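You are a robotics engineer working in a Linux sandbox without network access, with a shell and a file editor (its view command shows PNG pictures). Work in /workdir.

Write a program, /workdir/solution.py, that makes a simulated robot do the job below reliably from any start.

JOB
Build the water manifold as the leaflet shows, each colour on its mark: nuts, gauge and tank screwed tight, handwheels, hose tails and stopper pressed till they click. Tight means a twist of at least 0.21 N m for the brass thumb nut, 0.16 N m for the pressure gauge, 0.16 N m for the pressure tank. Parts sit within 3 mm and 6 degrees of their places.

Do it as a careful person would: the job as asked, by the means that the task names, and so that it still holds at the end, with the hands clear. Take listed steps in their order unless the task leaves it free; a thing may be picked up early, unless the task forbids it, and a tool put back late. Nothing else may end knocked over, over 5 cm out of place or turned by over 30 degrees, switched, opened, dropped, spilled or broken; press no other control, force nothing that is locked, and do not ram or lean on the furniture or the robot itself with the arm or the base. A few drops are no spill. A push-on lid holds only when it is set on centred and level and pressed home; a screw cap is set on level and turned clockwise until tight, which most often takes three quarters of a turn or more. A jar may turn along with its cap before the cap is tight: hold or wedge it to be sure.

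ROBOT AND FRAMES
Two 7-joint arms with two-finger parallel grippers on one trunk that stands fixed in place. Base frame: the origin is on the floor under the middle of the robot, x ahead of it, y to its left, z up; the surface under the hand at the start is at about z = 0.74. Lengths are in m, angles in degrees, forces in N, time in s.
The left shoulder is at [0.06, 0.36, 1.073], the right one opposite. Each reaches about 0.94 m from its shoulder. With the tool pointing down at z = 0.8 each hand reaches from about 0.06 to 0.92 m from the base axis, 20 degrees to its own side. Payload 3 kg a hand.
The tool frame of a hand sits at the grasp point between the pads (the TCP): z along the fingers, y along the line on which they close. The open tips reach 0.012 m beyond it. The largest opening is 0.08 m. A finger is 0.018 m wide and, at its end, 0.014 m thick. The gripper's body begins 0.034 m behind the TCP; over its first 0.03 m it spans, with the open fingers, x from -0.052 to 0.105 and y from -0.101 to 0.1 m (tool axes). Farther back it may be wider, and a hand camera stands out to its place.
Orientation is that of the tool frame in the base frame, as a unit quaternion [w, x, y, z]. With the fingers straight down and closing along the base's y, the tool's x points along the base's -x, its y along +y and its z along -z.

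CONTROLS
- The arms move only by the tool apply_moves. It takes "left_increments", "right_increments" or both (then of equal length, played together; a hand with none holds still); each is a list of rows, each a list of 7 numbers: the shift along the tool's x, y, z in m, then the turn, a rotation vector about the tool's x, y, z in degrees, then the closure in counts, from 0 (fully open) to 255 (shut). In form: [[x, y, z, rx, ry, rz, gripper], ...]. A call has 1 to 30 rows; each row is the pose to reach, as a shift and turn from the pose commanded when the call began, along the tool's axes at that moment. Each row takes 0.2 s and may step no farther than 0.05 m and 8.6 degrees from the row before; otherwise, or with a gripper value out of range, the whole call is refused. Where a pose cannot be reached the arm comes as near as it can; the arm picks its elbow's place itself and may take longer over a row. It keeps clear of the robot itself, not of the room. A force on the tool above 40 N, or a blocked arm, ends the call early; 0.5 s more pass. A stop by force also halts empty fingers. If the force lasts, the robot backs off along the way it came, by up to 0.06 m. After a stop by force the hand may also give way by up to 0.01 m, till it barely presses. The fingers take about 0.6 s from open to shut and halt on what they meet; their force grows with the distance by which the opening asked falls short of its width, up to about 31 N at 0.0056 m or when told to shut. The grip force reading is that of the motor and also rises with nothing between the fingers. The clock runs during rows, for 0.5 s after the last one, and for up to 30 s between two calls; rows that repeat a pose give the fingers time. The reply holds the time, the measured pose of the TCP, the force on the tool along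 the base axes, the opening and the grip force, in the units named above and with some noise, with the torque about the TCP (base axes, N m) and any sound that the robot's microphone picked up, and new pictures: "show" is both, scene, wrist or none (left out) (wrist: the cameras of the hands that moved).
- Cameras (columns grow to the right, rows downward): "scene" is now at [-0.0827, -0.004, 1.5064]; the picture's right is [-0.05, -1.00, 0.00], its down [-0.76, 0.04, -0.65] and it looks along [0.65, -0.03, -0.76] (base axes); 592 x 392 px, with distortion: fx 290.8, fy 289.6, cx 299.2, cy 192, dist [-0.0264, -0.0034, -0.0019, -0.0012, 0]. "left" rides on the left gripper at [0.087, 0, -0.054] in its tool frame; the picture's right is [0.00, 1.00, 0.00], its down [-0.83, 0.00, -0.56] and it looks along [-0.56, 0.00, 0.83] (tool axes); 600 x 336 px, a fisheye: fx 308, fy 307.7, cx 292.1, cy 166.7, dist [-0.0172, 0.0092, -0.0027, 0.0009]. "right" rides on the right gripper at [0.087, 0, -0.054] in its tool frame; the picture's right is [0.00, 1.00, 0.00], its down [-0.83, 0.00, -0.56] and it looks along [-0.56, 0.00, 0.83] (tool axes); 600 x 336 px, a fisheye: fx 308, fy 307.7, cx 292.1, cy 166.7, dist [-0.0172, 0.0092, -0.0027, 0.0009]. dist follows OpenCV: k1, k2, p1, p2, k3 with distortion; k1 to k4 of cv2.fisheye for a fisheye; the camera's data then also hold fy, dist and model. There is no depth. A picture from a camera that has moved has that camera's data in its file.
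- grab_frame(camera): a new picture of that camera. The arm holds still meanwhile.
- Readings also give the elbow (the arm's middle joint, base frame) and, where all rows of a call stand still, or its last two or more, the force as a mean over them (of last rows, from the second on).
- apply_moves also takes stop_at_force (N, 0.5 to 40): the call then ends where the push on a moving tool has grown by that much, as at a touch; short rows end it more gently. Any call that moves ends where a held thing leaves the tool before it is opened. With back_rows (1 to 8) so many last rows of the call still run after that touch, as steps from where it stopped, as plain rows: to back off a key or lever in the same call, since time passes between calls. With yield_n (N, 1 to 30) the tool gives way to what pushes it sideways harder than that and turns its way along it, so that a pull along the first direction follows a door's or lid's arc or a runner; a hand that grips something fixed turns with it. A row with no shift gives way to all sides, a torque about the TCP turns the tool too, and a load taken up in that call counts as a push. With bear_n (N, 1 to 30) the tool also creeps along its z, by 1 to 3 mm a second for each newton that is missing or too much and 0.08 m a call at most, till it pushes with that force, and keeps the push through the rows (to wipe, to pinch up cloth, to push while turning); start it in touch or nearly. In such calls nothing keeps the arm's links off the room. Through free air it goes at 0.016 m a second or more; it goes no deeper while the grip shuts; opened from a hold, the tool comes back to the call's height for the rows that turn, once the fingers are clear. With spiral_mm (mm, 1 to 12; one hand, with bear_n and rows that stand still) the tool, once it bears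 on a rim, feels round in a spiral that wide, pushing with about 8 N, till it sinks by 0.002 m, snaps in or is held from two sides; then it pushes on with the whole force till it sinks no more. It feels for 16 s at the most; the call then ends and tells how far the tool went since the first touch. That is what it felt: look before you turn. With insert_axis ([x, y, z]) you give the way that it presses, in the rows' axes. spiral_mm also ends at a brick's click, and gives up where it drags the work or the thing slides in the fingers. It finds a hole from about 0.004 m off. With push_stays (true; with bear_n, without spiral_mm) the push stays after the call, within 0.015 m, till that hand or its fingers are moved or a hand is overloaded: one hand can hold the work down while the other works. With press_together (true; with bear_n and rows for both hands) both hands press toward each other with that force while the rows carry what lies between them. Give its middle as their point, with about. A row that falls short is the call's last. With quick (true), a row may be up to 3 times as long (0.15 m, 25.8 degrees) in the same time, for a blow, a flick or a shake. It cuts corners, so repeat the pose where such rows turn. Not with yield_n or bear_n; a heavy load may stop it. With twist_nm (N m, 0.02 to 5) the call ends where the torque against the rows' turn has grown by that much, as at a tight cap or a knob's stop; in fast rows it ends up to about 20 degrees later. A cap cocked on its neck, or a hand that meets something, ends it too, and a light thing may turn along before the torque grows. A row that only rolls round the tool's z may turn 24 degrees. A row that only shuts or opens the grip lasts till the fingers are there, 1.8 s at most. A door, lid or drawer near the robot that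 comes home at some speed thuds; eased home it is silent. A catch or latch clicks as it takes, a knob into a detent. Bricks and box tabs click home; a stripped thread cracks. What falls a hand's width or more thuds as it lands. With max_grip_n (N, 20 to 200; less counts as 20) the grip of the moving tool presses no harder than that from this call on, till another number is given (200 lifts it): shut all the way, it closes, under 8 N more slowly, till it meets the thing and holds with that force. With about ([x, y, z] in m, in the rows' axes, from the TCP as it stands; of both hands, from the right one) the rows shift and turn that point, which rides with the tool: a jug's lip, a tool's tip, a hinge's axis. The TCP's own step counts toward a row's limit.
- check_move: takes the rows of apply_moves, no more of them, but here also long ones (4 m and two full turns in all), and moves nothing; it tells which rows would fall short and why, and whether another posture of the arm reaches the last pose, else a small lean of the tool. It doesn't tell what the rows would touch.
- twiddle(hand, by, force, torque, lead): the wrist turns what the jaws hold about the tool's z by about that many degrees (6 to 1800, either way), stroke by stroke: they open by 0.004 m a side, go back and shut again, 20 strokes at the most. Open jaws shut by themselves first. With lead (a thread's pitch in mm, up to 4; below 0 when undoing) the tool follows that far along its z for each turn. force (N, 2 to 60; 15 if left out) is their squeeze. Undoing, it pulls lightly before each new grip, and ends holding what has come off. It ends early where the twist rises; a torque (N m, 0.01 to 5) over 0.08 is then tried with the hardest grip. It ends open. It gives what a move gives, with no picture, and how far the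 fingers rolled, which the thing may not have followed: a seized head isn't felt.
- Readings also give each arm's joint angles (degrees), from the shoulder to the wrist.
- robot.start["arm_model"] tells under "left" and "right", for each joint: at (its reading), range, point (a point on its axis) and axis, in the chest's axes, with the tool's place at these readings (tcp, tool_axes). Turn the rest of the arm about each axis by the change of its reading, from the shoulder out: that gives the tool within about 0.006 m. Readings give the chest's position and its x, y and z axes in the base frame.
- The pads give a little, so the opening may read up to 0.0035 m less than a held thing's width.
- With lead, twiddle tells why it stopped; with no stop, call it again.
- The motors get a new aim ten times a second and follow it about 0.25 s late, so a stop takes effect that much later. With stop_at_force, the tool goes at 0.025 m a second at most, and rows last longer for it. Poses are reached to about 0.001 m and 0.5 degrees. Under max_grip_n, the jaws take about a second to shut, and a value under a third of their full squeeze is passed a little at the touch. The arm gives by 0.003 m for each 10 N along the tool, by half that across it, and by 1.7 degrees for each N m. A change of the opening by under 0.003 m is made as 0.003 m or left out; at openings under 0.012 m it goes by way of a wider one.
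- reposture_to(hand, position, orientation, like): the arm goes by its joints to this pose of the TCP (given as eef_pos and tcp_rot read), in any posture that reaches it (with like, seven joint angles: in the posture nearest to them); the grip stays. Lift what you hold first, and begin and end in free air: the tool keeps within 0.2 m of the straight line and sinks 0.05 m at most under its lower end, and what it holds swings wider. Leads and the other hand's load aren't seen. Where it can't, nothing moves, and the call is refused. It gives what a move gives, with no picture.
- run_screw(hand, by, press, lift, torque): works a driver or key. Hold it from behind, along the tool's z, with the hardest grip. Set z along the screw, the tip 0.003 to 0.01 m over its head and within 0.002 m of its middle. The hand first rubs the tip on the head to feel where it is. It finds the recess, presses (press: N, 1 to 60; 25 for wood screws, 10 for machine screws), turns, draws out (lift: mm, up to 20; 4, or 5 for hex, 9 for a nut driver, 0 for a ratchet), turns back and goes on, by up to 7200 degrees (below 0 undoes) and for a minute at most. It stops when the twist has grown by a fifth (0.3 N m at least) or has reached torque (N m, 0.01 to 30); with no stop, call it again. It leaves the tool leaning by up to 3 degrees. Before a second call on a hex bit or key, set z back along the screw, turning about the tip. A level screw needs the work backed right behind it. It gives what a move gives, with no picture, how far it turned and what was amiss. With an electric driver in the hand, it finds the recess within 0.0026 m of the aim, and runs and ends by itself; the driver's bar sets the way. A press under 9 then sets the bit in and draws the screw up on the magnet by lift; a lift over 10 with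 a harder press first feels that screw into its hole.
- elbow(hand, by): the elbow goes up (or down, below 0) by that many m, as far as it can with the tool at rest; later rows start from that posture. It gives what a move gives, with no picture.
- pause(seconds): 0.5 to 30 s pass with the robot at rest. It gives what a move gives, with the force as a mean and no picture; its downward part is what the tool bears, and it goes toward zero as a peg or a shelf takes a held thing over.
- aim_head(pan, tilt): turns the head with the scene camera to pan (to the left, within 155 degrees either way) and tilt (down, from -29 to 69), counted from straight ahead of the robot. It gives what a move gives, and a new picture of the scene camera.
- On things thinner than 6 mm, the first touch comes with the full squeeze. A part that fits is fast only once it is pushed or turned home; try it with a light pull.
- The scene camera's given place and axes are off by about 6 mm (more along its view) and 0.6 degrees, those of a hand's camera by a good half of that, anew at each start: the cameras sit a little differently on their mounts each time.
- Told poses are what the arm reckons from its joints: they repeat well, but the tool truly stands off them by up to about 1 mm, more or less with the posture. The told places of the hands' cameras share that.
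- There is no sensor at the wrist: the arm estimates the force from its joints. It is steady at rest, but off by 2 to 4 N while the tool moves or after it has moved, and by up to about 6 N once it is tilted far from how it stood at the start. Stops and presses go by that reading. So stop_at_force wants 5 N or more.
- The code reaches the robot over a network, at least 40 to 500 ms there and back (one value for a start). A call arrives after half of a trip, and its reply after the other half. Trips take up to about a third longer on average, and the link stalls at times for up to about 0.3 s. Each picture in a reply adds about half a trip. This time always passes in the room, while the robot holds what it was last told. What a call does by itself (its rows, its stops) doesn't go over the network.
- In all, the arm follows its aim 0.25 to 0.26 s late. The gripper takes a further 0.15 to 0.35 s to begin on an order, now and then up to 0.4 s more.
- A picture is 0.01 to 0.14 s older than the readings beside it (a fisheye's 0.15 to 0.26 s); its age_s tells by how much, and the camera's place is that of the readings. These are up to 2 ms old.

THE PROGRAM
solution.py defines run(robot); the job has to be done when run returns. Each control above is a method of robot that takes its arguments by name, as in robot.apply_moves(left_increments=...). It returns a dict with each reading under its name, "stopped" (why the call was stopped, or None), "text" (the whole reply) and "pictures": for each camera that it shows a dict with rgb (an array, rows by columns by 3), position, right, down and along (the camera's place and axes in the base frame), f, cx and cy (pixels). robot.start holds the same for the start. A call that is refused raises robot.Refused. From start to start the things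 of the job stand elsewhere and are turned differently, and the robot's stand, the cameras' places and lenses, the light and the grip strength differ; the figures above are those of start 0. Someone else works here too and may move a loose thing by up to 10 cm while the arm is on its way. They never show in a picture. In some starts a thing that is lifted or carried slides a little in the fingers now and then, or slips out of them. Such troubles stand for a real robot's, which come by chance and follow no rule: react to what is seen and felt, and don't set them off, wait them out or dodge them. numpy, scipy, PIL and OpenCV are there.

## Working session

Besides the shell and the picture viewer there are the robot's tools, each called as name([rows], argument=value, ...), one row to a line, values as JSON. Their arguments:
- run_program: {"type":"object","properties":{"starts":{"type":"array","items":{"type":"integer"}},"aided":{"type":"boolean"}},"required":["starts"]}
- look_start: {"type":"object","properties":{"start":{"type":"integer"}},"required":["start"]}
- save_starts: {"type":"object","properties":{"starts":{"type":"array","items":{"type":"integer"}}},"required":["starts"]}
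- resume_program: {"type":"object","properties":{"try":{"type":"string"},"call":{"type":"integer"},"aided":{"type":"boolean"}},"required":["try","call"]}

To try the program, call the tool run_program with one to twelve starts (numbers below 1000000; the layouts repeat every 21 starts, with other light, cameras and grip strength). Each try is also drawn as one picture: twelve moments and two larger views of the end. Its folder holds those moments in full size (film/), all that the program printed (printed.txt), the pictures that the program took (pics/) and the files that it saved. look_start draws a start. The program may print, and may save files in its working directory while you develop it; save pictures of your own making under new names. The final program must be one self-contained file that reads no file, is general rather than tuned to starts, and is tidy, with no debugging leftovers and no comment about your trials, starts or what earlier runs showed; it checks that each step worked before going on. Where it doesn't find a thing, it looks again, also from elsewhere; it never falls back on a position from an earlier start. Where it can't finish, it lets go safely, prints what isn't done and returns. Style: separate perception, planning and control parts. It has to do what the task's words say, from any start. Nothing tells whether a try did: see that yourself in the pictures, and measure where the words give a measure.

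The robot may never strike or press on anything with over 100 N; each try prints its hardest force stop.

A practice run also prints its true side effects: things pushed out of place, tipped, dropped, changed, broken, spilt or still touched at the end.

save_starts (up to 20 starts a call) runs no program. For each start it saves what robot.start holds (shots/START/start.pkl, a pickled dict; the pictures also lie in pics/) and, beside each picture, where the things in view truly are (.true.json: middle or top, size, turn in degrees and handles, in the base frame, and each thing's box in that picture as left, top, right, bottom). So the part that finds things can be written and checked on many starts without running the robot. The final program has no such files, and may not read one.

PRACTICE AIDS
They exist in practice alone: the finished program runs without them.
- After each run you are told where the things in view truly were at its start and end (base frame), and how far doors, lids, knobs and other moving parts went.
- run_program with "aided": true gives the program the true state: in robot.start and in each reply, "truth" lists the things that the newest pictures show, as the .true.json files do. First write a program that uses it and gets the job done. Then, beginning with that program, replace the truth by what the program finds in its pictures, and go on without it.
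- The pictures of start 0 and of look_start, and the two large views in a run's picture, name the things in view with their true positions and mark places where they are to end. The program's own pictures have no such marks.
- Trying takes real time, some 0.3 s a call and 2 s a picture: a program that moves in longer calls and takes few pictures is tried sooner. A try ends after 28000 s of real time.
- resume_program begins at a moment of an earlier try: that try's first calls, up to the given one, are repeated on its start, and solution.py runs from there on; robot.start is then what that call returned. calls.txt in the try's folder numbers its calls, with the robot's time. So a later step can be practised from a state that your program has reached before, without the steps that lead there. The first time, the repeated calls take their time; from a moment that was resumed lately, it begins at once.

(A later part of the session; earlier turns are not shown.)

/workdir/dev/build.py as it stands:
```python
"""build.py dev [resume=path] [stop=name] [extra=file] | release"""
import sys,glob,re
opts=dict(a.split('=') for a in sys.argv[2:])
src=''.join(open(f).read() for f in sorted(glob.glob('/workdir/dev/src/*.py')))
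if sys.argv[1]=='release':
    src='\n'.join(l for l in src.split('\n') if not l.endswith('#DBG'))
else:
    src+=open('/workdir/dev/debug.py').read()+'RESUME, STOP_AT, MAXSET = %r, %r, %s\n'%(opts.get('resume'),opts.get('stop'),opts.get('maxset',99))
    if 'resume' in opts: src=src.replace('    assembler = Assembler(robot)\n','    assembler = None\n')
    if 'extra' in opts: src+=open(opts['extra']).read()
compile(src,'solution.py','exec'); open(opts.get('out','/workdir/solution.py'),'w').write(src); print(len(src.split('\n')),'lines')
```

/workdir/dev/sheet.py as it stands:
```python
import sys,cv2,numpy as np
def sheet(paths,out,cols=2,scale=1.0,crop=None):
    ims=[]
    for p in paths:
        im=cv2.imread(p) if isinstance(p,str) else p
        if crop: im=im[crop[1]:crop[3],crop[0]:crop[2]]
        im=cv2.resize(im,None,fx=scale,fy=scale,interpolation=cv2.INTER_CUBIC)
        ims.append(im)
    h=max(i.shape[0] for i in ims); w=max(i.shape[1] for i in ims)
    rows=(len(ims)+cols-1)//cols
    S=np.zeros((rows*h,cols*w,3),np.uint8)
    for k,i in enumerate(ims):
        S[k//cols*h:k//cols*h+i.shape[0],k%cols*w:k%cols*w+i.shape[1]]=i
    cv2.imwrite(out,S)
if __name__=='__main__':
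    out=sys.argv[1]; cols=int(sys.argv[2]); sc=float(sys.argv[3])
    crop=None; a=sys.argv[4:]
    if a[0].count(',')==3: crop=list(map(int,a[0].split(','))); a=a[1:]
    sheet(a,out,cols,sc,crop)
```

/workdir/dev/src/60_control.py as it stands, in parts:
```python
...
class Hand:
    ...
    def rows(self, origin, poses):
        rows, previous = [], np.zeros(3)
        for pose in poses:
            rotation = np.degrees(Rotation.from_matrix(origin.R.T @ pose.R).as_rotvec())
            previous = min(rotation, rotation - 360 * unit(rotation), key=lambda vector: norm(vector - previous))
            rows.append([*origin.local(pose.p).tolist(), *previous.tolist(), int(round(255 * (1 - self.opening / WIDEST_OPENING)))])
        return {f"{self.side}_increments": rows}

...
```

save_starts(starts=[21,22,23,24,25,26,27,28,29,30,31,32,33,34,35,36,37,38,39,40])

```text
shots/21: start.pkl, pics/000_scene.true.json, pics/000_right.true.json, pics/000_left.true.json
shots/22: start.pkl, pics/000_scene.true.json, pics/000_right.true.json, pics/000_left.true.json
shots/23: start.pkl, pics/000_scene.true.json, pics/000_right.true.json, pics/000_left.true.json
shots/24: start.pkl, pics/000_scene.true.json, pics/000_right.true.json, pics/000_left.true.json
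shots/25: start.pkl, pics/000_scene.true.json, pics/000_right.true.json, pics/000_left.true.json
shots/26: start.pkl, pics/000_scene.true.json, pics/000_right.true.json, pics/000_left.true.json
shots/27: start.pkl, pics/000_scene.true.json, pics/000_right.true.json, pics/000_left.true.json
shots/28: start.pkl, pics/000_scene.true.json, pics/000_right.true.json, pics/000_left.true.json
shots/29: start.pkl, pics/000_scene.true.json, pics/000_right.true.json, pics/000_left.true.json
shots/30: start.pkl, pics/000_scene.true.json, pics/000_right.true.json, pics/000_left.true.json
shots/31: start.pkl, pics/000_scene.true.json, pics/000_right.true.json, pics/000_left.true.json
shots/32: start.pkl, pics/000_scene.true.json, pics/000_right.true.json, pics/000_left.true.json
shots/33: start.pkl, pics/000_scene.true.json, pics/000_right.true.json, pics/000_left.true.json
shots/34: start.pkl, pics/000_scene.true.json, pics/000_right.true.json, pics/000_left.true.json
shots/35: start.pkl, pics/000_scene.true.json, pics/000_right.true.json, pics/000_left.true.json
shots/36: start.pkl, pics/000_scene.true.json, pics/000_right.true.json, pics/000_left.true.json
shots/37: start.pkl, pics/000_scene.true.json, pics/000_right.true.json, pics/000_left.true.json
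shots/38: start.pkl, pics/000_scene.true.json, pics/000_right.true.json, pics/000_left.true.json
shots/39: start.pkl, pics/000_scene.true.json, pics/000_right.true.json, pics/000_left.true.json
shots/40: start.pkl, pics/000_scene.true.json, pics/000_right.true.json, pics/000_left.true.json
```

save_starts(starts=[42,43,44,45,46,47,48,49,50,51,52,53,54,55,56,57,58,59,60,61])

```text
shots/42: start.pkl, pics/000_scene.true.json, pics/000_right.true.json, pics/000_left.true.json
shots/43: start.pkl, pics/000_scene.true.json, pics/000_right.true.json, pics/000_left.true.json
shots/44: start.pkl, pics/000_scene.true.json, pics/000_right.true.json, pics/000_left.true.json
shots/45: start.pkl, pics/000_scene.true.json, pics/000_right.true.json, pics/000_left.true.json
shots/46: start.pkl, pics/000_scene.true.json, pics/000_right.true.json, pics/000_left.true.json
shots/47: start.pkl, pics/000_scene.true.json, pics/000_right.true.json, pics/000_left.true.json
shots/48: start.pkl, pics/000_scene.true.json, pics/000_right.true.json, pics/000_left.true.json
shots/49: start.pkl, pics/000_scene.true.json, pics/000_right.true.json, pics/000_left.true.json
shots/50: start.pkl, pics/000_scene.true.json, pics/000_right.true.json, pics/000_left.true.json
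shots/51: start.pkl, pics/000_scene.true.json, pics/000_right.true.json, pics/000_left.true.json
shots/52: start.pkl, pics/000_scene.true.json, pics/000_right.true.json, pics/000_left.true.json
shots/53: start.pkl, pics/000_scene.true.json, pics/000_right.true.json, pics/000_left.true.json
shots/54: start.pkl, pics/000_scene.true.json, pics/000_right.true.json, pics/000_left.true.json
shots/55: start.pkl, pics/000_scene.true.json, pics/000_right.true.json, pics/000_left.true.json
shots/56: start.pkl, pics/000_scene.true.json, pics/000_right.true.json, pics/000_left.true.json
shots/57: start.pkl, pics/000_scene.true.json, pics/000_right.true.json, pics/000_left.true.json
shots/58: start.pkl, pics/000_scene.true.json, pics/000_right.true.json, pics/000_left.true.json
shots/59: start.pkl, pics/000_scene.true.json, pics/000_right.true.json, pics/000_left.true.json
shots/60: start.pkl, pics/000_scene.true.json, pics/000_right.true.json, pics/000_left.true.json
shots/61: start.pkl, pics/000_scene.true.json, pics/000_right.true.json, pics/000_left.true.json
```

save_starts(starts=[63,64,65,66,67,68,69,70,71,72,73,74,75,76,77,78,79,80,81,82])

```text
shots/63: start.pkl, pics/000_scene.true.json, pics/000_right.true.json, pics/000_left.true.json
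shots/64: start.pkl, pics/000_scene.true.json, pics/000_right.true.json, pics/000_left.true.json
shots/65: start.pkl, pics/000_scene.true.json, pics/000_right.true.json, pics/000_left.true.json
shots/66: start.pkl, pics/000_scene.true.json, pics/000_right.true.json, pics/000_left.true.json
shots/67: start.pkl, pics/000_scene.true.json, pics/000_right.true.json, pics/000_left.true.json
shots/68: start.pkl, pics/000_scene.true.json, pics/000_right.true.json, pics/000_left.true.json
shots/69: start.pkl, pics/000_scene.true.json, pics/000_right.true.json, pics/000_left.true.json
shots/70: start.pkl, pics/000_scene.true.json, pics/000_right.true.json, pics/000_left.true.json
shots/71: start.pkl, pics/000_scene.true.json, pics/000_right.true.json, pics/000_left.true.json
shots/72: start.pkl, pics/000_scene.true.json, pics/000_right.true.json, pics/000_left.true.json
shots/73: start.pkl, pics/000_scene.true.json, pics/000_right.true.json, pics/000_left.true.json
shots/74: start.pkl, pics/000_scene.true.json, pics/000_right.true.json, pics/000_left.true.json
shots/75: start.pkl, pics/000_scene.true.json, pics/000_right.true.json, pics/000_left.true.json
shots/76: start.pkl, pics/000_scene.true.json, pics/000_right.true.json, pics/000_left.true.json
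shots/77: start.pkl, pics/000_scene.true.json, pics/000_right.true.json, pics/000_left.true.json
shots/78: start.pkl, pics/000_scene.true.json, pics/000_right.true.json, pics/000_left.true.json
shots/79: start.pkl, pics/000_scene.true.json, pics/000_right.true.json, pics/000_left.true.json
shots/80: start.pkl, pics/000_scene.true.json, pics/000_right.true.json, pics/000_left.true.json
shots/81: start.pkl, pics/000_scene.true.json, pics/000_right.true.json, pics/000_left.true.json
shots/82: start.pkl, pics/000_scene.true.json, pics/000_right.true.json, pics/000_left.true.json
```

```bash
cd /workdir; export OMP_NUM_THREADS=1; grep -n "fit.agreement + share" dev/src/40_scene.py | cut -c1-160; cat > /tmp/t.py <<'E'
import cv2,numpy as np,os,sys
sys.path.insert(0,'/workdir')
from sheet import sheet
S=sorted(int(s) for s in os.listdir('/workdir/shots')); ims=[]; rows=[]
for s in S:
    st=[]
    for c in ('left','right'):
        im=cv2.imread(f'/workdir/shots/{s}/pics/000_{c}.png'); f=im.astype(np.float32)
        g=f.mean(2); noise=np.median(np.abs(g-cv2.medianBlur(g,3))[40:240,100:500]+0.0); hp=np.percentile(np.abs(cv2.Laplacian(g,cv2.CV_32F))[40:240,100:500],[50,99.5])
        m=f[40:240,100:500].reshape(-1,3)
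        st+=[np.percentile(m.mean(1),90),np.log(m[:,2].mean()/m[:,1].mean()),np.log(m[:,1].mean()/m[:,0].mean()),hp[0],(m.min(1)>250).mean()*100]
    rows.append((s,*st))
    if s>20:
        im=cv2.resize(cv2.imread(f'/workdir/shots/{s}/pics/000_right.png'),None,fx=1/3,fy=1/3,interpolation=cv2.INTER_AREA); cv2.putText(im,str(s),(3,14),0,0.5,(0,255,0),1); ims.append(im)
R=np.array(rows); np.set_printoptions(precision=2,suppress=True,linewidth=200)
for j,name in enumerate(('bright','red','yellow','noise','clip')):
    v=np.r_[R[:,1+j],R[:,6+j]]; ids=np.r_[R[:,0],R[:,0]].astype(int); o=np.argsort(v); old=ids<21
    print(name,'old range %.2f..%.2f'%(v[old].min(),v[old].max()),'low',[(ids[i].item(),round(v[i].item(),2)) for i in o[:6]],'high',[(ids[i].item(),round(v[i].item(),2)) for i in o[-6:]])
sheet(ims,'/workdir/v/a.png',7)
E
python3 /tmp/t.py
```

```text
302:    return replace(fit.body, views=body.views) if min(fit.agreement, share) > 0.25 and fit.agreement + share > 0.95 else None
bright old range 106.33..248.67 low [(42, 101.0), (15, 106.33), (67, 106.33), (40, 109.33), (30, 111.67), (32, 116.67)] high [(6, 235.33), (51, 244.33), (25, 246.0), (63, 248.33), (11, 248.67), (38, 251.67)]
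red old range 0.09..0.27 low [(58, 0.08), (46, 0.09), (16, 0.09), (11, 0.09), (10, 0.1), (81, 0.1)] high [(44, 0.25), (67, 0.25), (68, 0.26), (35, 0.26), (27, 0.26), (15, 0.27)]
yellow old range 0.14..0.47 low [(16, 0.14), (1, 0.18), (58, 0.18), (37, 0.19), (10, 0.19), (51, 0.2)] high [(24, 0.42), (27, 0.42), (15, 0.45), (53, 0.45), (32, 0.47), (3, 0.47)]
noise old range 1.67..5.67 low [(58, 1.67), (33, 1.67), (42, 1.67), (77, 1.67), (68, 1.67), (2, 1.67)] high [(2, 5.67), (4, 5.67), (70, 5.67), (33, 5.67), (72, 5.67), (36, 6.33)]
clip old range 0.00..0.26 low [(0, 0.0), (1, 0.0), (2, 0.0), (3, 0.0), (4, 0.0), (5, 0.0)] high [(59, 1.51), (59, 1.56), (63, 4.63), (51, 7.58), (38, 8.15), (25, 9.11)]
```

View /workdir/v/a.png

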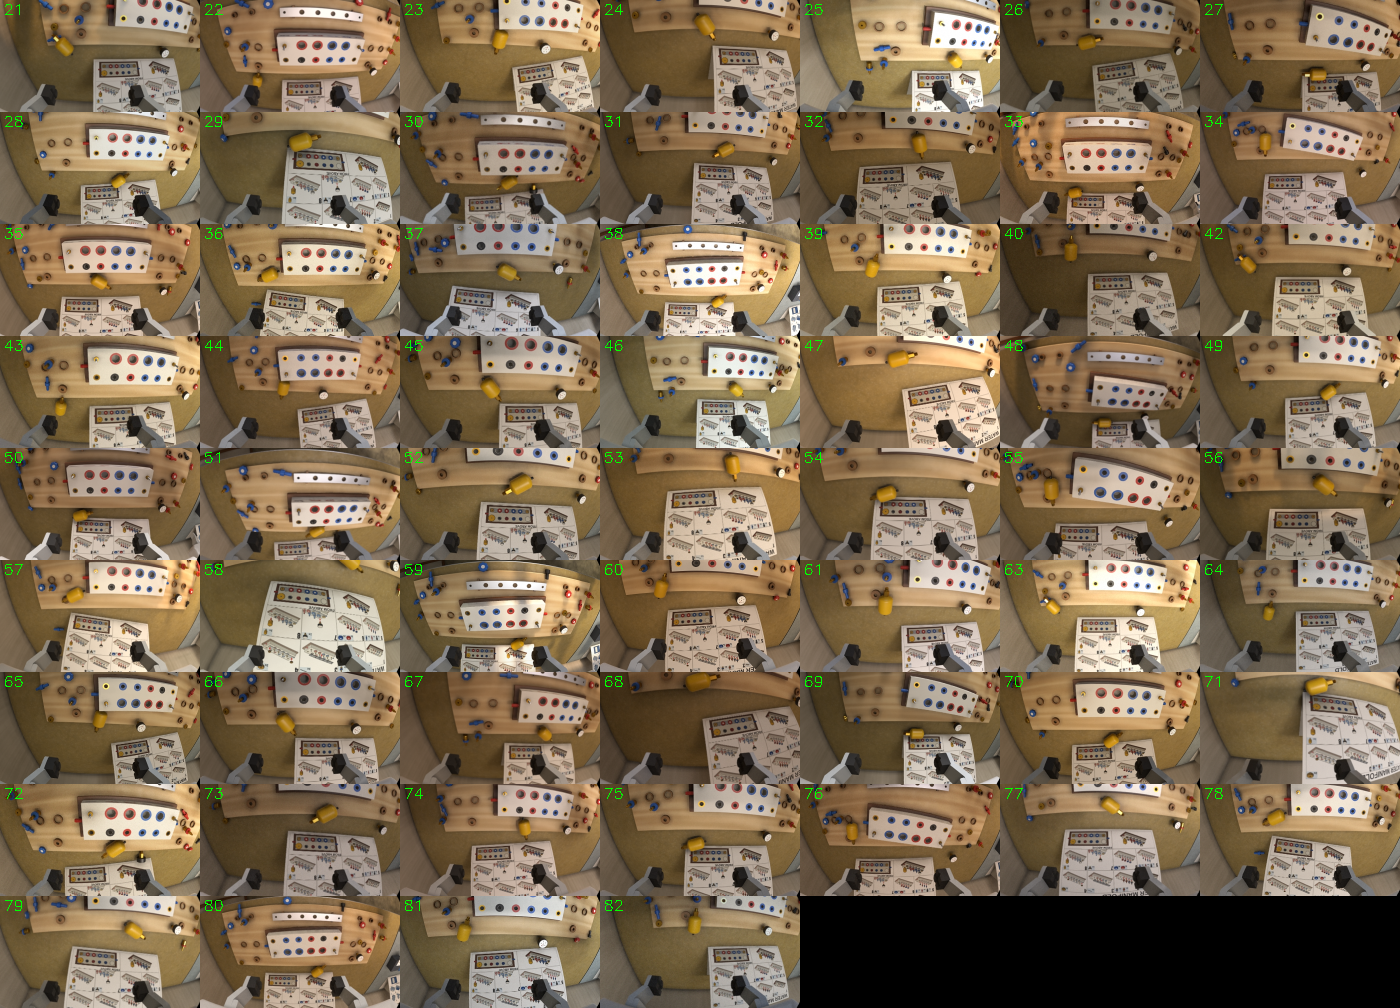

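```bash
cd /workdir; python3 dev/build.py dev maxset=10 stop=cartridge
```

```text
2365 lines
```

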